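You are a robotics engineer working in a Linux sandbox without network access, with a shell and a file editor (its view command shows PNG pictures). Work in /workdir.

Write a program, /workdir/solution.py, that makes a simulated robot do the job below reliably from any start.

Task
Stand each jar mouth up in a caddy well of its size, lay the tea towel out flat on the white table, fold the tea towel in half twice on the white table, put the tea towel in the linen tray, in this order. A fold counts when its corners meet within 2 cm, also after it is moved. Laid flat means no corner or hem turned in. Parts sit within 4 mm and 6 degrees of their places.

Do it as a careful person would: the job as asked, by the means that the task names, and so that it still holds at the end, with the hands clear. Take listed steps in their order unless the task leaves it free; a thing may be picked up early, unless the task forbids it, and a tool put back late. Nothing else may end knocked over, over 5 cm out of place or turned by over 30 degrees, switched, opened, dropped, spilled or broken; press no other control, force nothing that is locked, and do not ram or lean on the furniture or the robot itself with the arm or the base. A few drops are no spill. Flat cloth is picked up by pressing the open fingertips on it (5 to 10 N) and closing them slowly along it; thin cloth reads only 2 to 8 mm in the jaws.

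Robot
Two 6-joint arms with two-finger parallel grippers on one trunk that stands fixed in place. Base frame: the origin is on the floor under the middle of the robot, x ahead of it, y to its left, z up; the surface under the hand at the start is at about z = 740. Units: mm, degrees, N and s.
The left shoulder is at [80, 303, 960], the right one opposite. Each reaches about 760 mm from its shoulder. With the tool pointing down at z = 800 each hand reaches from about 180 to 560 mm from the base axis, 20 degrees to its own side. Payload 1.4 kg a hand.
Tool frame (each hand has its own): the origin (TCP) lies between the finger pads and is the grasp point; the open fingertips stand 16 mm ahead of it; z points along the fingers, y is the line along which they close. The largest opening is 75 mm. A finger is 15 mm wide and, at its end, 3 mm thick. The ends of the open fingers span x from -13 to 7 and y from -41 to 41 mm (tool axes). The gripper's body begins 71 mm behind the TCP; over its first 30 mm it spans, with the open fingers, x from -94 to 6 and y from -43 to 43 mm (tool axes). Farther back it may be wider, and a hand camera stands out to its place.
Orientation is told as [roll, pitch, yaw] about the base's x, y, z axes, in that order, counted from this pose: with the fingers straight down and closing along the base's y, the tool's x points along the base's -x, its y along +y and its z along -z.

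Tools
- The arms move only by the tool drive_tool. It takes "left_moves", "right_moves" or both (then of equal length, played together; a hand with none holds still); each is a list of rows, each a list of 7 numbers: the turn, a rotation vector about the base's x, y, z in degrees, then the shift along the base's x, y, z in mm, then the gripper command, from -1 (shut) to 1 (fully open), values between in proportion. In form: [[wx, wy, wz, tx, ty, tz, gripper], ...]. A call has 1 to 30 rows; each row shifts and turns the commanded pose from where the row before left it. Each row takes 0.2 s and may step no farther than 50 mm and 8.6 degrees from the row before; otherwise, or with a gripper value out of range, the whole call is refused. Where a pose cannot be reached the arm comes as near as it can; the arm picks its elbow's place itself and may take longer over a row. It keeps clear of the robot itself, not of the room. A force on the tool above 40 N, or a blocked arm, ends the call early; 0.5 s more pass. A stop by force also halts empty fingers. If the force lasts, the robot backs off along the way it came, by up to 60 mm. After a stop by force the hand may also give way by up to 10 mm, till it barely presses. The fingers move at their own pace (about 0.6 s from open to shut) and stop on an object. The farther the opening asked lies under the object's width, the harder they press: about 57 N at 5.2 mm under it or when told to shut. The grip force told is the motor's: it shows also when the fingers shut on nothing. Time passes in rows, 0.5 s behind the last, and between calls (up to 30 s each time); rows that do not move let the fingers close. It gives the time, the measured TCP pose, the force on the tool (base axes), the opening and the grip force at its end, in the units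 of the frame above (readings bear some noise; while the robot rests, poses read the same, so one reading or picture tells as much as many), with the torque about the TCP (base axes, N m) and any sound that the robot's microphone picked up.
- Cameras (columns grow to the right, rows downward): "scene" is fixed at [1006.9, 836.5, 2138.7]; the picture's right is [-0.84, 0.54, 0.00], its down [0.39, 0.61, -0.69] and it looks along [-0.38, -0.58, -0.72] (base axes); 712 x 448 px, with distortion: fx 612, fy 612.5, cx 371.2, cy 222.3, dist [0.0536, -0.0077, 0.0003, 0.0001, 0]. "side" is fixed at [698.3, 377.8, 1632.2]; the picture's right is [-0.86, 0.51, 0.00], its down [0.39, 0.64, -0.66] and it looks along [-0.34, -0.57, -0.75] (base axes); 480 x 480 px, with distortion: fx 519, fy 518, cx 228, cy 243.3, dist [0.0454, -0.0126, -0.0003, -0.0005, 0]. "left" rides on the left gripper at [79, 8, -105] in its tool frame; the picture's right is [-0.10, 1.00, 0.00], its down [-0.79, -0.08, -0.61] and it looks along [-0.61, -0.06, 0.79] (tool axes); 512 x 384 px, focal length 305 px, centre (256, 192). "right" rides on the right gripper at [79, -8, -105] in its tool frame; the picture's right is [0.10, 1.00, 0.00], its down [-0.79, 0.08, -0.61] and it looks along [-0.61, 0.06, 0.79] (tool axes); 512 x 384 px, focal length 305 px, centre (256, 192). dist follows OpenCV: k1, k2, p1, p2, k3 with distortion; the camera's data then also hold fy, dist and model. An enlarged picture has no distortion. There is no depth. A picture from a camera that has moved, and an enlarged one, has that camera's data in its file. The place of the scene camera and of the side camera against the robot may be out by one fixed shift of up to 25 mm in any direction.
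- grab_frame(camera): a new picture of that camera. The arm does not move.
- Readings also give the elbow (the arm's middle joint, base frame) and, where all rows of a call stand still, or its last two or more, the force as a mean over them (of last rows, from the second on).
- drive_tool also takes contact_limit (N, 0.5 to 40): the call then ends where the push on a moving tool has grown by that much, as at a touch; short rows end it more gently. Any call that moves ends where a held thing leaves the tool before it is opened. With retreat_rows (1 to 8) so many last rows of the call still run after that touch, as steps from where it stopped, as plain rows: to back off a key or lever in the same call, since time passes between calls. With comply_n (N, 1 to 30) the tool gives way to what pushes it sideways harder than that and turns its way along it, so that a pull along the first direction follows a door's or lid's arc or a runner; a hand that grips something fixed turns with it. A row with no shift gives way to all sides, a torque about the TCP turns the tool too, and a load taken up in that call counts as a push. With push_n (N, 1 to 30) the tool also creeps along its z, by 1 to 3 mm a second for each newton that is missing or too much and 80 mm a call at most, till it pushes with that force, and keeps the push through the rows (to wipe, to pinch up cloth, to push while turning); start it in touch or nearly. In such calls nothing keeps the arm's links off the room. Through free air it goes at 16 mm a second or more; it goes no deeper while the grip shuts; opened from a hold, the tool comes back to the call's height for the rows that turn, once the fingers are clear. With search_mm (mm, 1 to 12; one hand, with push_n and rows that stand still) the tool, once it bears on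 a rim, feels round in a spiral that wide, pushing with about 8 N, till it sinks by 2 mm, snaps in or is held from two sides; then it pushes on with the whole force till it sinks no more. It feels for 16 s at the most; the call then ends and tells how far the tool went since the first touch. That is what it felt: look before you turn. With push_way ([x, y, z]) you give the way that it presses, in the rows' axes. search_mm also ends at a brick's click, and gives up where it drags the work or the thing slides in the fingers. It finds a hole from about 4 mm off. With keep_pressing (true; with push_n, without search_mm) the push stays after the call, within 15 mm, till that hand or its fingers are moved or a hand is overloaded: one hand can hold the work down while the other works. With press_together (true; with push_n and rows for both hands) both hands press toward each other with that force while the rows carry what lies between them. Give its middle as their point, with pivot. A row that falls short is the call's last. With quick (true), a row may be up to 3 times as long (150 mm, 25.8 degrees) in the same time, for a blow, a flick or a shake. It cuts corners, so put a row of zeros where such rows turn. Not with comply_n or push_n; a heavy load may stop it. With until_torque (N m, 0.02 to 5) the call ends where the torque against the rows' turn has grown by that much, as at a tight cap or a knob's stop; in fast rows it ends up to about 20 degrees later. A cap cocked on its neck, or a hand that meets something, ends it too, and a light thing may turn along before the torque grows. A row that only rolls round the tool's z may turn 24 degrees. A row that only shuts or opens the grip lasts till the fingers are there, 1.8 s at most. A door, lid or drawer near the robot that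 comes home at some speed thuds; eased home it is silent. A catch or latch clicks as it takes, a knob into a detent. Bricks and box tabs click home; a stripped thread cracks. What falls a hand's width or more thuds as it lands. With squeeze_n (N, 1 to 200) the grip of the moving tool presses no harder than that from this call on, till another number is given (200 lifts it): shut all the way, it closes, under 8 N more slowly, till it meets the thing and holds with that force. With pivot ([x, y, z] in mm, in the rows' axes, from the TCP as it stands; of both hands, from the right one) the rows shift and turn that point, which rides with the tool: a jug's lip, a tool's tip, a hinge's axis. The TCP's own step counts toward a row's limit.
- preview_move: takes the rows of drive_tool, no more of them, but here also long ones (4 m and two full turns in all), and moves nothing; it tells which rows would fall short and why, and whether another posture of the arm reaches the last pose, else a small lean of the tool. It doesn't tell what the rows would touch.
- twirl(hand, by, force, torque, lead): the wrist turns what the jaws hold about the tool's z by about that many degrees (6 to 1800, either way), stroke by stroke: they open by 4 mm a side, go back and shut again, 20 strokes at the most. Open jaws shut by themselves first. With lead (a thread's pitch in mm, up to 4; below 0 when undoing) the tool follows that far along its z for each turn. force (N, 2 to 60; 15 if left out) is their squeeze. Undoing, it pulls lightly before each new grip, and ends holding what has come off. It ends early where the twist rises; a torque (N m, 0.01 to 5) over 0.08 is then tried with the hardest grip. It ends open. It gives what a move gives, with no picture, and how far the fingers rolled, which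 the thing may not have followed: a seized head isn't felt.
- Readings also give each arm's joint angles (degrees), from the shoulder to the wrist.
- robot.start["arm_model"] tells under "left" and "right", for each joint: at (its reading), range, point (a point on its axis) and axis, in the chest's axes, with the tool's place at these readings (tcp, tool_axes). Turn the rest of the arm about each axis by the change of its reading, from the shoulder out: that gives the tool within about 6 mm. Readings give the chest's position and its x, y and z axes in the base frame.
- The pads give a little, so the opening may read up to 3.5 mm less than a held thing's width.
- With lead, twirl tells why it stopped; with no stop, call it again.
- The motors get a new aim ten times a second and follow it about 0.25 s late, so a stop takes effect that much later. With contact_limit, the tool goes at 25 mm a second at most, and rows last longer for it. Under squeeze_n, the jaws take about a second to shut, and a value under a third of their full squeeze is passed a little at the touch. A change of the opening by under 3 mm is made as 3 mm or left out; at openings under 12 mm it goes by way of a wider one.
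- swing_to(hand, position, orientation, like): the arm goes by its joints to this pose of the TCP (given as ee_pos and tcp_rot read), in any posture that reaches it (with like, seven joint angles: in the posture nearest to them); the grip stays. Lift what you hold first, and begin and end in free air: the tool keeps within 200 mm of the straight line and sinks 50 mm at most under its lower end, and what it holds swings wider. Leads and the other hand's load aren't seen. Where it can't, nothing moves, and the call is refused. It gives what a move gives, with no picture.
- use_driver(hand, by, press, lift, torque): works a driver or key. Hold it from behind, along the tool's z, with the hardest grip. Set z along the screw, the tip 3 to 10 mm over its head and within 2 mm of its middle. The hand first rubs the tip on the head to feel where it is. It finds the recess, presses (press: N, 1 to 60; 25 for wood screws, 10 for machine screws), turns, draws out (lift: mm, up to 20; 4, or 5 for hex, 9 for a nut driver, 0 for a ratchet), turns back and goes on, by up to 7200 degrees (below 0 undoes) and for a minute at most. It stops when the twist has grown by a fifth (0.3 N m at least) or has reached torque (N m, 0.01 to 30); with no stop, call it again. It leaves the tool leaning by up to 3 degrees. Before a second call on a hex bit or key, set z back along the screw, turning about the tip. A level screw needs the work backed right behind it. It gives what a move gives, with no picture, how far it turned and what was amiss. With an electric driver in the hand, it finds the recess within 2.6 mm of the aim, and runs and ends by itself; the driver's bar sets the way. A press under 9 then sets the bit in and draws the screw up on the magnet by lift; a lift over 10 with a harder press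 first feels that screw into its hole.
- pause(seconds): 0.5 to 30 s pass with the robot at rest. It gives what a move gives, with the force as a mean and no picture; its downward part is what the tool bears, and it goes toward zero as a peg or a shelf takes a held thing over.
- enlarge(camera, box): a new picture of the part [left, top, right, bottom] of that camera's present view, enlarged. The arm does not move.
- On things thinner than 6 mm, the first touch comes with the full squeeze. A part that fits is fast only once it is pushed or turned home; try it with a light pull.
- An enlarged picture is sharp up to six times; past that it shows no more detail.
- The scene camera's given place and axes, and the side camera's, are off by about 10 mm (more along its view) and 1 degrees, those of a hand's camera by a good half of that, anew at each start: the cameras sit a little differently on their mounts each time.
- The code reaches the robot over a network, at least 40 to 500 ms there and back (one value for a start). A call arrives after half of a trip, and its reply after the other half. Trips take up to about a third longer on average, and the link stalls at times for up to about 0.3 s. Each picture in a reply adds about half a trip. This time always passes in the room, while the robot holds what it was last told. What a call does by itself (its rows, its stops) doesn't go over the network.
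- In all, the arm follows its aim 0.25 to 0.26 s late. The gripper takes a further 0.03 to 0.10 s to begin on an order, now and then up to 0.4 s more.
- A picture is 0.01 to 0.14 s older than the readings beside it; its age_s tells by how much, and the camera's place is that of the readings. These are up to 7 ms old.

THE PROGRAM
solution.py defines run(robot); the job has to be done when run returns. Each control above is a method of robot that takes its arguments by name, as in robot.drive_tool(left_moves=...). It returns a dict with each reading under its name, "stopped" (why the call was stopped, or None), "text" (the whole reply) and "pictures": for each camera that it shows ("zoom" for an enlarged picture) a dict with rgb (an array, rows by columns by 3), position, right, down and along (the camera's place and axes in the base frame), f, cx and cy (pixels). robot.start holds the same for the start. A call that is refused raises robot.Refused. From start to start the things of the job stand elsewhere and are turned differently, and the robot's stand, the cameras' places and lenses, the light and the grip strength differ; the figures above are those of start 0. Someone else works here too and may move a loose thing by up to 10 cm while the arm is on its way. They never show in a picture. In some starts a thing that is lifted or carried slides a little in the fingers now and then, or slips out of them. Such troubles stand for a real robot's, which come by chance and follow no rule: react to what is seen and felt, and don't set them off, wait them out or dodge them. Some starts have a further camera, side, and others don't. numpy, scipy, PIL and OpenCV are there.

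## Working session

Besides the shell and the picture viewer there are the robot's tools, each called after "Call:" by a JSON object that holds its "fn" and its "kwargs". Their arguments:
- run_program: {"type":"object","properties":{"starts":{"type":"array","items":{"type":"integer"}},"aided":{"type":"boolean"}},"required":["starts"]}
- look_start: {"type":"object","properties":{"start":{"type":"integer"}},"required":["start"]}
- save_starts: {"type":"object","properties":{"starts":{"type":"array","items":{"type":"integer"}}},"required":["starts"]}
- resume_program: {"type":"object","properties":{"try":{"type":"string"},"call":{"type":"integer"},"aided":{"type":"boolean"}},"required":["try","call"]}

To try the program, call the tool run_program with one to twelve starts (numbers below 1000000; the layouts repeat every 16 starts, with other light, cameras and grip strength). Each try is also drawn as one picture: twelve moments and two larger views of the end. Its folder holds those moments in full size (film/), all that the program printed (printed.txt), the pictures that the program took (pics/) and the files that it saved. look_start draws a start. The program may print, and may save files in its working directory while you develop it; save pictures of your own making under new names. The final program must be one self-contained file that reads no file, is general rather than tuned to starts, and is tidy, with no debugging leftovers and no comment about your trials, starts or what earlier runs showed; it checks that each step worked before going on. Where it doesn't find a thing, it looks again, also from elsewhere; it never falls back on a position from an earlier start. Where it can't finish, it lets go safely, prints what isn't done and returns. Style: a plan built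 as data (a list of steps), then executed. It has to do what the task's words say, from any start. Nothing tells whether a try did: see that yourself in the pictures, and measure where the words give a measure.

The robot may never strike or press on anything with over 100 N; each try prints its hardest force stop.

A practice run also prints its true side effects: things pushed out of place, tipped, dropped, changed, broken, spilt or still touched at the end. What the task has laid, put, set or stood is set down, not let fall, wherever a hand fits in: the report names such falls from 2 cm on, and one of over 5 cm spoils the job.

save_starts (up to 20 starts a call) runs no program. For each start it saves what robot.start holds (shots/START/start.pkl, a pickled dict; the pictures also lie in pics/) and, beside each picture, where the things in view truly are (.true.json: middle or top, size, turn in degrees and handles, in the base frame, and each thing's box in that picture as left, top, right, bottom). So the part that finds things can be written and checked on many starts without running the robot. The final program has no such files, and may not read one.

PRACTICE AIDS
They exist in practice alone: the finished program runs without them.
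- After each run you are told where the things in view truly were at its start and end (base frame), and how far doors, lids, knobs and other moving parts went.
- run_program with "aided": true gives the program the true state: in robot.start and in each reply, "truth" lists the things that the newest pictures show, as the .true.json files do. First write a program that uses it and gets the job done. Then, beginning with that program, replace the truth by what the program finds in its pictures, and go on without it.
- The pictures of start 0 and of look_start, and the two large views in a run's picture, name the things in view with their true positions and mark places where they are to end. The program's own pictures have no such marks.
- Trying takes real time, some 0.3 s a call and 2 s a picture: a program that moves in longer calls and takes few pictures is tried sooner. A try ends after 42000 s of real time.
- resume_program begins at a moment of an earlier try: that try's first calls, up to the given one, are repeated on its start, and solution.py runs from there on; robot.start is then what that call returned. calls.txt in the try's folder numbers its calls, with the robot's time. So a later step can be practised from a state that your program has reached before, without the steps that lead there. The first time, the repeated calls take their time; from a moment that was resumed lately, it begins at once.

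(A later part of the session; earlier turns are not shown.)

Call:
{"fn": "resume_program", "kwargs": {"try": "026_start1", "call": 325, "aided": true}}

```text
start 1: the program ran to its end; ended at 808 s after 58 calls; force stops 0; side effects: wj towel is still touched; picture: runs/050_start1/film.png
truly, at the start (base frame, mm): jar caddy middle [563.0, 397.0, 757.0], turned -108.0 degrees; small washed jar middle [315.0, 358.0, 773.0], turned 122.0 degrees; small washed jar middle [332.0, 94.0, 773.0], turned -70.0 degrees; large washed jar middle [498.0, 188.0, 787.0], turned 0.0 degrees; large washed jar middle [415.0, 139.0, 787.0], turned -31.0 degrees; tea towel middle [500.0, -30.0, 761.0], its own corners [[495.0, -18.0, 745.0], [471.0, -165.0, 755.0], [515.0, -67.0, 799.0], [549.0, 115.0, 741.0]], 24% lying open; white table top [542.0, -35.0, 740.0], turned 90.0 degrees; tray top [442.0, -355.0, 744.0], turned -90.0 degrees; linen tray middle [442.0, -355.0, 752.0], turned -90.0 degrees
truly, at the end (base frame, mm): jar caddy middle [559.0, 400.0, 757.0], turned -108.0 degrees; small washed jar middle [512.0, 415.0, 783.0], turned 52.0 degrees; small washed jar middle [453.0, 433.0, 783.0], turned -5.0 degrees; large washed jar middle [581.0, 392.0, 797.0], turned 5.0 degrees; large washed jar middle [655.0, 369.0, 797.0], turned -1.0 degrees; tea towel middle [521.0, -75.0, 756.0], its own corners [[420.0, -41.0, 741.0], [606.0, -153.0, 760.0], [587.0, -196.0, 741.0], [621.0, -158.0, 747.0]], 29% lying open; white table top [542.0, -35.0, 740.0], turned 90.0 degrees; tray top [442.0, -355.0, 744.0], turned -90.0 degrees; linen tray middle [442.0, -355.0, 752.0], turned -90.0 degrees; pipe lamp leaflet middle [537.0, -250.0, 543.0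], turned -90.0 degrees
```

```bash
cd /workdir; dev/r.sh
```

```text
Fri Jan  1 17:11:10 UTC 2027
runs/050_start1/
[0 0s] c1.3 gap74 r [ 441 -127]>[ 565 -136] l [462 145]>[565 164]
[9 699s] pinched [[ 1 -1 7] [-4 0 3]] [[641 154 7] [283 175 1] [268 -136 1] [623 -161 1]] [357 355 315 310 471 477] 0.91 764.0 [2.7 8.4 2.7 16.7]
[14 714s] fold1 [[393 171 1] [385 173 2] [386 -136 3] [396 -144 1]] [7 12 315 309 307 317] 0.51 758.0 [41.7 0.1 41.7 0.1]
[14 714s] slide c2.7 gap56 l [554 136]>[334 -9] r [ 416 -103]>[ 596 -123]
[21 735s] slid [[318 -157 1] [315 -164 1] [624 -149 7] [630 -143 3]] [7 9 313 310 307 316] 0.49 757.0 [13.7 0.0 13.7 0.1]
[21 735s] c3.6 gap24 r [ 363 -142]>[ 566 -141] l [356 7]>[558 24]
[36 780s] pressed [-6.6 [-2 -0.6 2.3] 7.1 [-4.5 3.1 2.1]]
[41 787s] closed [[-17 -7 11] [-23 -3 14]] [[325 -151 1] [348 -159 25] [592 -186 1] [626 -147 7]] [33 52 301 247 268 279] 0.49 775.0 [2.0 60.0 2.3 60.1]
[45 794s] top 150 162 [[378 -60 1] [510 -149 88] [592 -187 1] [626 -147 7]] [181 52 262 125 248 141] 0.33 834.0 [2.0 60.0 2.3 60.0]
[47 796s] moved [-18. -21. 0] shift [-16. -15. 0]
[50 802s] laid [[-1 -1 -2] [-0 -1 1]] [[392 -54 1] [550 -163 29] [592 -187 1] [625 -148 7]] [193 51 251 55 239 80] 0.32 775.0 [2.0 59.8 2.3 59.8]
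[52 803s] open [[392 -54 1] [542 -154 30] [592 -187 1] [625 -147 7]] [182 52 251 66 239 87] 0.32 778.0 [23.8 0.1 24.2 0.0]
[54 807s] released [[423 -33 1] [610 -145 19] [592 -186 1] [625 -147 7]] [219 51 232 47 227 19] 0.29 841.0 [23.8 0.0 24.2 0.0]
[54 807s] way/side [[-135 101 -6] [47 -20 12] [27 -59 -6] [62 -22 0]]
[58 807s] END maxrss 282
```

View /workdir/view/a.png

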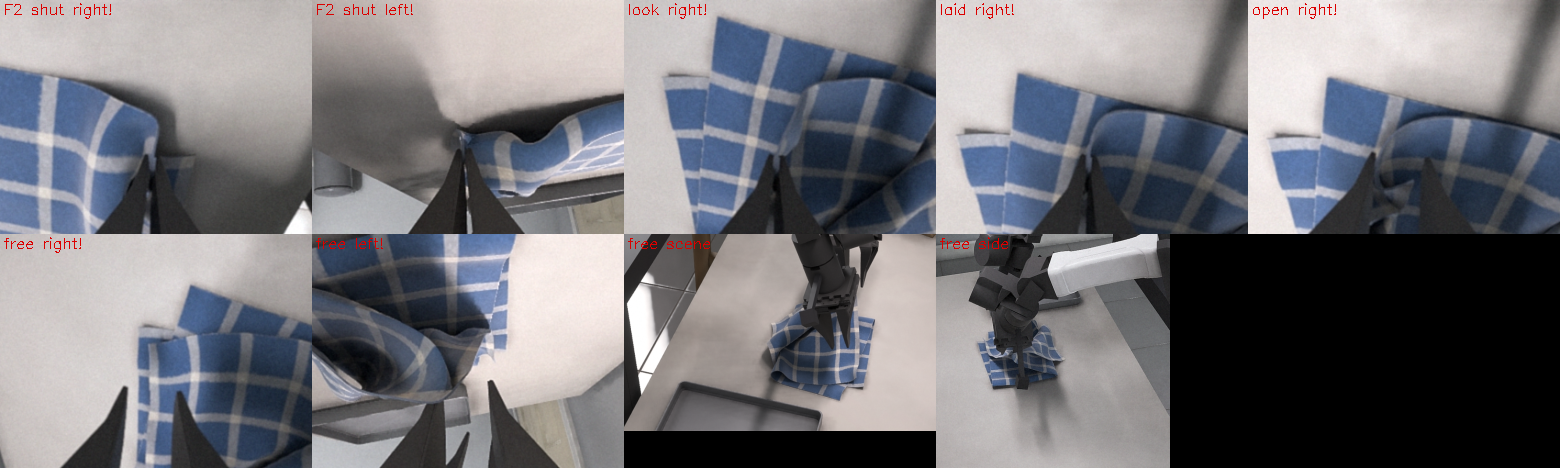

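```bash
cd /workdir/dev; python3 t41.py 048_start1 24 31 | cut -c1-190; echo; python3 t41.py 050_start1 22 42 | cut -c1-190; python3 t43.py 050_start1 36 42
```

```text
24 [320.2   7.2  18.6] c5.6 [-1 -1  1] 66.3 0.1| [ 327.  -143.9   18.9] c-5.2 [ 0 -1  0] 65.9 0.0| [ 310 -165  311 -171  618 -161  624 -157] 
25 [318.6   7.7   1.5] c5.3 [ 1  0 15] 65.9 0.1| [ 327.5 -145.1    4.3] c-4.6 [ 0 -6 23] 65.5 0.0| [ 310 -165  311 -171  618 -161  624 -157] 
26 [324.8   2.7  19.4] c5.8 [-1  0 -2] 66.3 0.2| [ 327.5 -145.4    4.2] c-4.5 [ 0 -6 24] 65.5 0.1| [ 310 -165  311 -171  618 -161  624 -157] 
27 [321.9   4.6   1.1] c4.9 [ 0  1 14] 65.9 0.1| [ 327.5 -145.3    4.2] c-4.5 [ 0 -5 25] 65.5 0.0| [ 310 -165  311 -171  618 -161  624 -157] 
28 [340.4   6.   -2.5] c3.2 [-5  2 14] 18.7 0.1| [ 355.8 -135.9    2.1] c-5.1 [-6 -2 18] 18.3 1.3| [ 343 -160  344 -155  610 -164  617 -159] 
29 [347.6   6.6  -2.4] c4.2 [-4  1 13] 3.9 60.4| [ 364.2 -132.2    3. ] c-6.6 [-2 -1 15] 3.1 60.2| [ 362 -153  361 -149  611 -164  617 -160] 
30 [348.7   5.2   9.8] c4.3 [ 0  0 -1] 3.9 60.2| [ 366.7 -131.4   13.8] c-6.7 [ 0 -1 -2] 3.1 60.0| [ 363 -153  362 -150  610 -164  617 -160] 

22 [339.2  -5.3  70.2] c1.5 [0 0 0] 13.7 0.1| [ 532.2 -201.8  219.2] c-24.1 [-2 -2  0] 64.4 0.1| [ 313 -164  310 -171  620 -160  626 -154] stopped in row 16 (left hand): the arm was blocked 
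23 [339.4  -5.1  70.1] c1.5 [1 0 0] 13.7 0.0| [ 533.7 -204.4  218.6] c-24.1 [-3 -1 -1] 64.4 0.0| [ 313 -164  310 -171  620 -160  626 -154] 
24 [339.4  -5.1  70.1] c1.5 [0 0 0] 13.7 0.1| [ 533.8 -205.1  219. ] c-24.1 [-1  0  0] 64.4 0.0| [ 313 -164  310 -171  620 -160  626 -154] 
25 [156.4 436.7 288.5] c0.1 [ 1 -1  1] 13.7 0.1| [ 533.8 -205.1  219.1] c-24.1 [1 0 0] 64.4 0.1| [ 313 -164  310 -171  620 -160  626 -154] 
26 [156.  436.5 288.1] c0.1 [2 0 1] 13.7 0.1| [ 156.5 -436.5  288.2] c-0.2 [ 1 -1  2] 64.4 0.0| [ 313 -164  310 -171  620 -160  626 -154] 
27 [155.5 436.1 287.4] c0.1 [1 1 2] 13.7 0.1| [ 331.2 -144.5   70.3] c-7.0 [0 0 0] 64.4 0.1| [ 313 -164  310 -171  620 -160  626 -154] 
28 [323.    7.5  66.9] c6.7 [0 0 2] 13.7 0.0| [ 330.9 -144.7   69.9] c-6.9 [0 0 2] 64.4 0.0| [ 313 -164  310 -171  620 -160  626 -154] 
29 [325.5   6.4  18.9] c6.8 [-2  2  1] 13.7 0.0| [ 330.2 -144.7   19.6] c-6.8 [1 0 2] 64.4 0.1| [ 313 -164  310 -171  620 -160  626 -154] 
30 [331.7   1.2   4.9] c8.5 [-1  3 12] 13.7 0.1| [ 329.3 -144.5    2.4] c-6.6 [-1  0 14] 64.0 0.1| [ 315 -165  312 -173  620 -160  627 -154] 
31 [318.7  10.2  18.4] c7.0 [ 3 -1 -2] 13.7 0.1| [ 329.3 -144.7    2.4] c-6.6 [-1  1 18] 64.0 0.0| [ 315 -165  312 -173  620 -160  627 -154] 
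32 [314.8   9.4   2.4] c6.6 [-3  6 18] 13.7 0.0| [ 329.4 -144.7    2.4] c-6.6 [ 0 -1 15] 64.0 0.1| [ 315 -166  312 -174  620 -160  627 -154] 
33 [321.9   5.3  17.8] c6.8 [ 0  0 -2] 13.7 0.1| [ 329.3 -144.7    2.4] c-6.6 [-1  0 16] 64.0 0.1| [ 315 -166  312 -174  620 -160  627 -154] 
34 [329.4   2.3   2.6] c8.4 [-1  3 15] 13.7 0.0| [ 329.4 -144.8    2.4] c-6.6 [-1  1 15] 64.0 0.0| [ 315 -165  312 -173  620 -160  627 -154] 
35 [319.5  10.3  16.6] c6.7 [ 1 -2 -2] 13.7 0.1| [ 329.4 -144.7    2.4] c-6.6 [-2 -1 17] 64.0 0.0| [ 315 -166  312 -174  620 -160  627 -154] 
36 [320.5   8.6   2.5] c7.2 [-5  7 17] 13.7 0.0| [ 329.5 -144.8    2.4] c-6.7 [ 0  0 15] 64.0 0.1| [ 315 -166  312 -174  620 -160  627 -154] 
37 [332.    5.1   3.7] c3.3 [-1  0  1] 18.3 0.8| [ 346.8 -145.6    0.3] c-5.4 [-1  1  5] 18.7 1.9| [ 336 -164  341 -167  619 -162  625 -155] stopped in row 5 (left hand): the held thing left
38 [331.8   4.7   4.1] c3.4 [0 0 0] 18.3 1.2| [ 346.7 -145.5    0.5] c-5.4 [-1 -1  4] 18.7 1.6| [ 336 -164  341 -167  619 -162  625 -155] 
39 [331.6   4.6   4.1] c3.3 [1 0 1] 18.3 1.2| [ 346.7 -145.5    0.7] c-5.4 [-1  0  4] 18.7 1.8| [ 336 -164  341 -167  619 -162  625 -155] 
40 [332.9   3.7   4.8] c3.6 [0 0 0] 2.0 60.0| [ 347.7 -146.4    1.4] c-5.7 [ 0 -1  3] 2.3 60.0| [ 338 -161  344 -165  587 -196  622 -158] 
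41 [332.8   3.8  13.7] c3.6 [ 0 -1 -2] 2.0 60.0| [ 346.1 -147.9   11. ] c-5.5 [ 0 -1 -2] 2.3 60.1| [ 321 -158  343 -166  587 -196  622 -158] 
36 drive_tool [[-0.63, -0.63, -0.63, -0.63, -0.63, -0.63, -0.63, -0.63]] 779.6 13.7 0.0 64.0 0.1 
37 drive_tool [[0.71, 0.41, 0.12, -0.17, -0.47]] 782.0 18.3 0.8 18.7 1.9 stopped in row 5 (left hand): the held thing left the tool; the commanded pose is now the measured one
38 swing_to [] 782.8 18.3 1.2 18.7 1.6 
39 swing_to [] 784.2 18.3 1.2 18.7 1.8 
40 drive_tool [[-1.0, -1.0]] 785.4 2.0 60.0 2.3 60.0 
41 drive_tool [[-1.0, -1.0, -1.0, -1.0, -1.0]] 787.0 2.0 60.0 2.3 60.1 
```

```bash
cd /workdir; cat > /tmp/e.py <<'F'
import sys; sys.path.insert(0,'/workdir/dev'); from ed import *
between('72_towel_haul.py',"    def gather(self, arms):","    def pinch(self):",'''    def gather(self, arms):
        """Closes pressed fingers slowly along the cloth, keeping up the push, and lifts them a little."""
        rig, kind, aims = self.rig, self.kind, {}
        for pull in self.pulls:
            arm, line = pull.arm, at_height(pull.arm.pose[1][:, 1], 0.0)
            inward = arm.shift_tip(arm.joints, -kind.lead * line * (line @ heading(pull.outward[0]))) - arm.joints
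            aims[arm] = arm.aim + np.outer(np.linspace(0.3, 1, 5), inward)
        with suppress(Slip):
            rig.send({arm: aims[arm] for arm in arms}, np.linspace(kind.opening, LOOSE_HOLD, 5))
        for opening in (LOOSE_HOLD, 0.0):
            for _ in range(3):
                with suppress(Slip):
                    rig.send({arm: aims[arm][[-1, -1]] for arm in arms}, [opening] * 2)
                    break
        with suppress(Slip):
            rig.follow({arm: [arm.shift_tip(arm.joints, 10 * UP)] for arm in arms}, rest=2)

''')
sub('72_towel_haul.py',("HOVER, NEAR = 70.0, 20.0","HOVER, NEAR, LOOSE_HOLD = 70.0, 20.0, 20.0"),("    loop: float = 20.0\n    easing: float = 0.0\n",""))
s=open('/workdir/dev/kit2.py').read()
a=s.index("    try:\n        for a,p in h.paths.items(): a.opening"); b=s.index("def drag(")
s=s[:a]+"    st.park(*[a for a in st.arms if a not in h.paths] or [h.pulls[1].arm])\n    for a,p in h.paths.items(): a.opening=h.kind.opening; st.travel(a,p[0],rest=2)\n"+s[b:]
open('/workdir/dev/kit2.py','w').write(s)
F
python3 /tmp/e.py; sed -n '/def gather/,/def advance/p' src/72_towel_haul.py | head -40; A=5 dev/smoke.sh 6
```

```text
    def gather(self, arms):
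        """Closes pressed fingers slowly along the cloth, keeping up the push, and lifts them a little."""
        rig, kind, aims = self.rig, self.kind, {}
        for pull in self.pulls:
            arm, line = pull.arm, at_height(pull.arm.pose[1][:, 1], 0.0)
            inward = arm.shift_tip(arm.joints, -kind.lead * line * (line @ heading(pull.outward[0]))) - arm.joints
            aims[arm] = arm.aim + np.outer(np.linspace(0.3, 1, 5), inward)
        with suppress(Slip):
            rig.send({arm: aims[arm] for arm in arms}, np.linspace(kind.opening, LOOSE_HOLD, 5))
        for opening in (LOOSE_HOLD, 0.0):
            for _ in range(3):
                with suppress(Slip):
                    rig.send({arm: aims[arm][[-1, -1]] for arm in arms}, [opening] * 2)
                    break
        with suppress(Slip):
            rig.follow({arm: [arm.shift_tip(arm.joints, 10 * UP)] for arm in arms}, rest=2)

    def pinch(self):
        """Takes up the cloth, trying again and harder where the fingers catch too little."""
        rig, arms, kind = self.rig, list(self.paths), self.kind
        for attempt in range(4):
            self.press(arms, kind.force + 1.5 * attempt)
            self.gather(arms)
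            arms = [arm for arm in arms if arm.width < kind.bulk]
            if not arms:
                return
            rig.follow({arm: [self.shifted(arm, SUBSTEPS, NEAR * UP)] for arm in arms}, speed=0.3)
            rig.set_jaws(dict.fromkeys(arms, kind.opening))
        raise Trouble("the fingers do not catch the towel")

    def advance(self, first, last, speed=0.6):
3065 lines
[0 0s r4 c4] c1.3 gap74 r [ 441 -126]>[ 565 -155] l [461 145]>[565 143]
[16 55s r6 c6] slide c2.7 gap56 l [557 134]>[332  -9] r [ 417 -106]>[ 598 -122]
[24 87s r8 c9] c2.4 gap42 r [350 -48]>[551 -38] l [337 101]>[536 126]
[33 113s r8 c9] pressed [(-4.2, array([ -2.8,  -2.1, -15.3])), (3.2, array([ -1. ,   0.9, -19.3]))]
[43 132s r8 c9] moved [0. 0. 0.] shift [2. 6. 0.]
[52 145s r8 c9] END maxrss 295
3060 lines
```

Call:
{"fn": "resume_program", "kwargs": {"try": "026_start1", "call": 325, "aided": true}}

```text
start 1: the program ran to its end; ended at 805 s after 52 calls; force stops 0; side effects: none; picture: runs/051_start1/film.png
truly, at the start (base frame, mm): jar caddy middle [563.0, 397.0, 757.0], turned -108.0 degrees; small washed jar middle [315.0, 358.0, 773.0], turned 122.0 degrees; small washed jar middle [332.0, 94.0, 773.0], turned -70.0 degrees; large washed jar middle [498.0, 188.0, 787.0], turned 0.0 degrees; large washed jar middle [415.0, 139.0, 787.0], turned -31.0 degrees; tea towel middle [500.0, -30.0, 761.0], its own corners [[495.0, -18.0, 745.0], [471.0, -165.0, 755.0], [515.0, -67.0, 799.0], [549.0, 115.0, 741.0]], 24% lying open; white table top [542.0, -35.0, 740.0], turned 90.0 degrees; tray top [442.0, -355.0, 744.0], turned -90.0 degrees; linen tray middle [442.0, -355.0, 752.0], turned -90.0 degrees
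truly, at the end (base frame, mm): jar caddy middle [559.0, 400.0, 757.0], turned -108.0 degrees; small washed jar middle [512.0, 415.0, 783.0], turned 52.0 degrees; small washed jar middle [453.0, 433.0, 783.0], turned -5.0 degrees; large washed jar middle [581.0, 392.0, 797.0], turned 5.0 degrees; large washed jar middle [655.0, 369.0, 797.0], turned -1.0 degrees; tea towel middle [551.0, -68.0, 745.0], its own corners [[618.0, -158.0, 745.0], [638.0, -160.0, 748.0], [614.0, -165.0, 742.0], [620.0, -159.0, 741.0]], 27% lying open; white table top [542.0, -35.0, 740.0], turned 90.0 degrees; tray top [442.0, -355.0, 744.0], turned -90.0 degrees; linen tray middle [442.0, -355.0, 752.0], turned -90.0 degrees; pipe lamp leaflet middle [537.0, -250.0, 543.0], turned -90.0 degrees
```

```bash
cd /workdir; dev/r.sh
```

```text
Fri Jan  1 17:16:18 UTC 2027
runs/051_start1/
[0 0s] c1.3 gap74 r [ 441 -127]>[ 565 -136] l [462 145]>[565 164]
[11 712s] pinched [[-1 -0 5] [-3 1 3]] [[641 152 7] [285 175 1] [265 -133 1] [621 -162 2]] [356 356 314 307 471 475] 0.91 762.0 [2.7 19.2 2.3 23.5]
[16 728s] fold1 [[393 169 1] [385 167 1] [387 -140 3] [398 -148 1]] [8 13 317 307 309 315] 0.5 757.0 [41.7 0.1 42.5 0.2]
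[16 728s] slide c2.7 gap56 l [554 131]>[335 -9] r [ 417 -105]>[ 595 -123]
[24 756s] slid [[318 -158 1] [320 -166 1] [624 -150 3] [629 -145 1]] [8 7 312 305 307 310] 0.5 756.0 [13.7 0.0 13.7 0.1]
[24 756s] c3.5 gap24 r [ 365 -143]>[ 565 -142] l [358 6]>[557 23]
[31 778s] pressed [-6.3 [0.4 0.7 2.1] 6.8 [0.2 0.1 5.4]]
[35 784s] closed [[-10 -1 9] [-12 -16 14]] [[357 -148 11] [358 -162 12] [621 -150 3] [626 -144 2]] [14 7 269 264 264 269] 0.45 773.0 [4.3 60.0 2.7 47.1]
[39 791s] top 150 148 [[512 -136 78] [513 -150 78] [620 -150 3] [625 -145 2]] [14 7 136 130 132 135] 0.26 839.0 [4.3 60.3 2.7 47.4]
[41 794s] moved [-4. -0. 0] shift [-4. -0. 0]
[44 799s] laid [[-1 1 -3] [ 0 -3 0]] [[561 -133 16] [561 -147 17] [620 -152 3] [624 -147 2]] [14 7 66 59 62 64] 0.23 779.0 [4.3 59.9 2.7 47.5]
[46 800s] open [[565 -137 21] [564 -152 22] [620 -153 3] [624 -148 2]] [15 7 63 58 59 63] 0.24 780.0 [24.2 0.0 23.8 0.1]
[48 805s] released [[622 -147 5] [642 -149 8] [619 -154 2] [624 -148 1]] [20 8 4 25 8 19] 0.27 765.0 [24.2 0.1 23.8 0.1]
[48 805s] way/side [[-4 3 1] [16 0 4] [-9 -4 -2] [-2 2 -3]]
[52 805s] END maxrss 282
```

View /workdir/view/a.png

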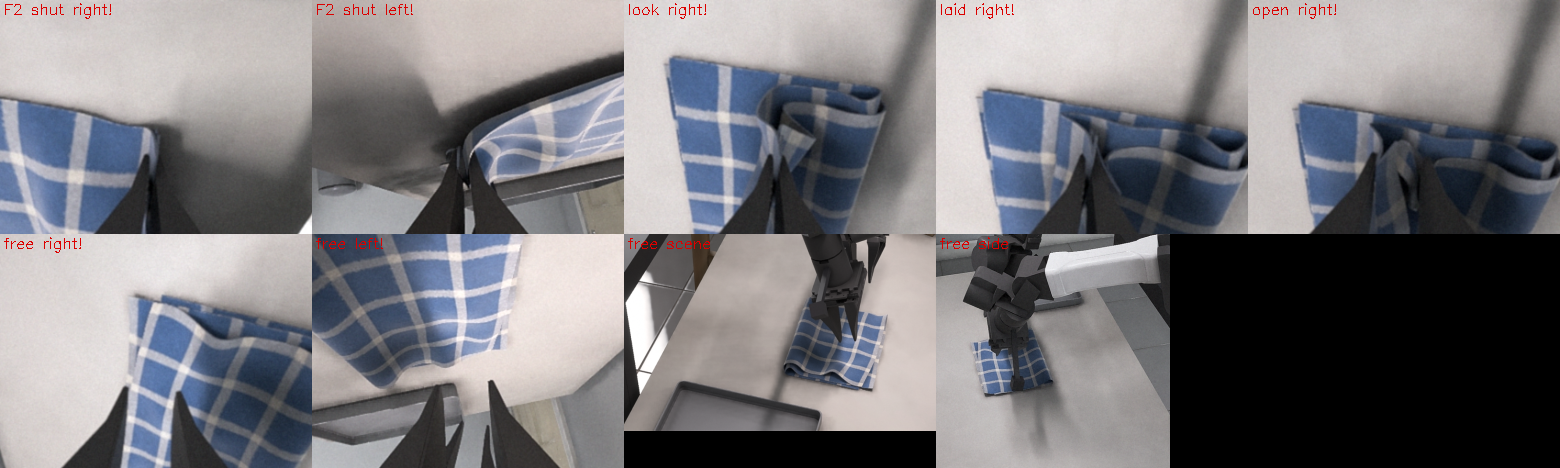

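```bash
cd /workdir; python3 - <<'F'
s=open('/workdir/dev/kit3.py').read()
s=s.replace("short=13,","short=20,").replace("pulls[o].goal=ends[o]","pulls[o].goal=ends[o]; pulls[o].sweep=85*u-4*UP")
open('/workdir/dev/kit3.py','w').write(s)
F
A=5 dev/smoke.sh 4
```

```text
3065 lines
[24 87s r10 c11] c2.7 gap42 r [350 -48]>[544 -39] l [337 101]>[529 126]
[33 113s r10 c11] pressed [(-4.2, array([ -2.8,  -2.1, -15.3])), (3.2, array([ -1. ,   0.9, -19.3]))]
[43 131s r10 c11] moved [0. 0. 0.] shift [2. 6. 0.]
[52 144s r10 c11] END maxrss 292
3060 lines
```

Call:
{"fn": "resume_program", "kwargs": {"try": "026_start1", "call": 325, "aided": true}}

```text
start 1: the program ran to its end; ended at 815 s after 54 calls; force stops 1, the hardest at 40 N; side effects: none; picture: runs/052_start1/film.png
truly, at the start (base frame, mm): jar caddy middle [563.0, 397.0, 757.0], turned -108.0 degrees; small washed jar middle [315.0, 358.0, 773.0], turned 122.0 degrees; small washed jar middle [332.0, 94.0, 773.0], turned -70.0 degrees; large washed jar middle [498.0, 188.0, 787.0], turned 0.0 degrees; large washed jar middle [415.0, 139.0, 787.0], turned -31.0 degrees; tea towel middle [500.0, -30.0, 761.0], its own corners [[495.0, -18.0, 745.0], [471.0, -165.0, 755.0], [515.0, -67.0, 799.0], [549.0, 115.0, 741.0]], 24% lying open; white table top [542.0, -35.0, 740.0], turned 90.0 degrees; tray top [442.0, -355.0, 744.0], turned -90.0 degrees; linen tray middle [442.0, -355.0, 752.0], turned -90.0 degrees
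truly, at the end (base frame, mm): jar caddy middle [559.0, 400.0, 757.0], turned -108.0 degrees; small washed jar middle [512.0, 415.0, 783.0], turned 52.0 degrees; small washed jar middle [453.0, 433.0, 783.0], turned -5.0 degrees; large washed jar middle [581.0, 392.0, 797.0], turned 5.0 degrees; large washed jar middle [655.0, 369.0, 797.0], turned -1.0 degrees; tea towel middle [536.0, -56.0, 745.0], its own corners [[613.0, -124.0, 750.0], [627.0, -133.0, 764.0], [622.0, -144.0, 744.0], [628.0, -139.0, 741.0]], 26% lying open; white table top [542.0, -35.0, 740.0], turned 90.0 degrees; tray top [442.0, -355.0, 744.0], turned -90.0 degrees; linen tray middle [442.0, -355.0, 752.0], turned -90.0 degrees; pipe lamp leaflet middle [537.0, -250.0, 543.0], turned -90.0 degrees
```

```bash
cd /workdir; dev/r.sh
```

```text
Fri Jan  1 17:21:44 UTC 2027
runs/052_start1/
[0 0s] c1.3 gap74 r [ 441 -127]>[ 565 -136] l [462 145]>[565 164]
[11 713s] pinched [[ 1 -1 5] [-5 1 2]] [[640 155 6] [284 175 1] [268 -134 1] [622 -161 1]] [355 354 316 308 470 475] 0.91 762.0 [2.3 7.3 2.7 14.0]
[16 728s] fold1 [[392 169 1] [386 171 2] [386 -137 3] [396 -147 1]] [6 14 316 308 306 318] 0.5 758.0 [42.5 0.1 41.7 0.1]
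[16 728s] slide c2.7 gap56 l [553 134]>[334 -9] r [ 416 -104]>[ 596 -123]
[24 758s] slid [[320 -160 1] [317 -167 1] [624 -147 7] [630 -142 4]] [7 8 311 308 305 314] 0.5 758.0 [14.4 0.0 13.7 0.1]
[24 758s] c3.7 gap24 r [ 365 -144]>[ 559 -140] l [355 5]>[548 24]
[31 780s] pressed [-6.2 [-0.2 0.8 2. ] 6.1 [0.2 2 4.7]]
[37 794s] closed [[-3 -6 10] [-12 -14 11]] [[363 -159 25] [365 -169 13] [624 -133 7] [630 -127 4]] [15 8 270 262 263 268] 0.44 783.0 [3.1 17.4 3.9 55.0]
[41 801s] top 150 153 [[506 -145 86] [509 -154 74] [624 -134 7] [631 -128 4]] [15 9 150 135 142 143] 0.27 843.0 [3.1 16.7 3.9 54.4]
[43 803s] moved [ 0. 14. 0] shift [ 0. 16. 0]
[46 808s] laid [[-1 -1 -3] [ 3 -3 3]] [[560 -127 29] [562 -137 16] [625 -134 8] [631 -128 4]] [16 9 75 63 68 70] 0.25 790.0 [3.1 16.3 3.9 55.0]
[48 810s] open [[552 -127 27] [548 -132 19] [625 -134 8] [631 -128 4]] [10 9 82 77 75 84] 0.25 782.0 [24.2 0.1 23.8 0.0]
[50 814s] released [[617 -113 10] [631 -122 24] [626 -133 4] [632 -128 1]] [21 8 23 23 22 23] 0.26 773.0 [24.2 0.0 23.8 0.1]
[50 814s] way/side [[-9 11 0] [5 2 14] [-1 -9 -6] [5 -4 -9]]
[54 814s] END maxrss 282
```

View /workdir/view/a.png

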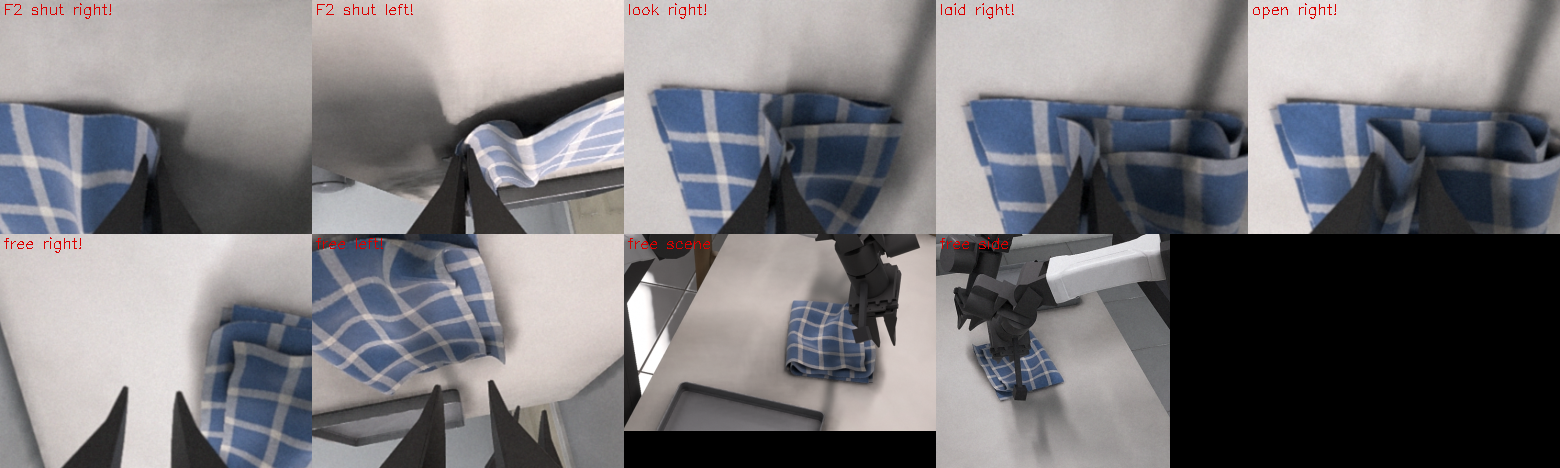

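```bash
cd /workdir/dev; python3 t41.py 052_start1 30 40 | cut -c1-250; ls ../runs/052_start1/pics | tail -12; python3 - <<'F'
import cv2,glob,numpy as np
P=sorted(glob.glob('/workdir/runs/052_start1/pics/*.png'))
r=[p for p in P if 'right' in p][-1]; z=[p for p in P if 'zoom' in p][-2:]
a=cv2.imread(r)[40:220,260:500]; ims=[cv2.resize(a,(600,450),interpolation=cv2.INTER_CUBIC)]
for p in z:
    b=cv2.imread(p); h,w=b.shape[:2]; b=b[h//4:h*3//4+h//8,w//6:w*5//6]; ims.append(cv2.resize(b,(int(450*b.shape[1]/b.shape[0]),450)))
cv2.imwrite('/workdir/view/a.png',np.hstack(ims))
F
```

```text
30 [322.1   3.5   4.7] c6.1 [-2  9 21] 63.2 0.0| [ 334.4 -145.8   19.1] c-6.7 [-1  2 -2] 64.4 0.0| [ 315 -167  312 -174  620 -158  626 -153] 
31 [322.2   3.4   4.7] c6.1 [-2  9 19] 63.2 0.2| [ 333.2 -146.1    2.1] c-6.3 [ 0  2 15] 64.4 0.0| [ 315 -167  312 -174  620 -158  626 -153] 
32 [323.2  -3.8   4.5] c3.1 [ 2 -1  0] 17.9 0.9| [ 337.8 -146.7    0.5] c-4.5 [3 1 2] 18.3 1.3| [ 331 -169  329 -176  612 -146  618 -141] stopped in row 5 (left hand): the force on the tool passed its limit at 40 N (the readings are from after the st
33 [323.4  -3.6   4.6] c3.1 [0 0 1] 17.9 0.7| [ 337.5 -146.7    0.6] c-4.5 [2 1 2] 18.3 1.5| [ 330 -169  328 -176  612 -146  618 -141] 
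34 [323.2  -3.8   4.6] c3.1 [ 0 -1  1] 21.1 0.1| [ 338.1 -147.3    0.8] c-4.6 [ 1 -1  1] 18.3 1.2| [ 331 -169  328 -176  612 -146  619 -141] 
35 [341.6  -6.3   1.8] c4.1 [-6  3 14] 18.3 0.2| [ 352.9 -150.3   -1.1] c-5.0 [-6 -1 14] 18.3 0.3| [ 344 -171  342 -177  619 -144  625 -139] 
36 [345.6  -9.3   2.2] c4.9 [-3  2 10] 3.5 19.6| [ 361.1 -148.8   -0.7] c-6.6 [-3  1 13] 3.9 55.6| [ 359 -166  361 -177  620 -144  626 -138] 
37 [343.5 -10.   11.4] c4.4 [ 0  0 -2] 3.1 17.4| [ 361.8 -149.6    9.6] c-6.9 [ 0  0 -1] 3.9 55.0| [ 358 -167  360 -177  620 -144  626 -138] 
40 [451.7  10.7  75.4] c6.9 [-4  1  0] 3.1 17.3| [ 458.7 -138.3   74.6] c-6.5 [-5 -1  0] 3.9 54.7| [ 455 -155  457 -165  620 -145  627 -139] 
422_right.json
422_right.png
424_right.json
424_right.png
426_right.json
426_right.png
427_left.json
427_left.png
428_zoom.json
428_zoom.png
429_zoom.json
429_zoom.png
```

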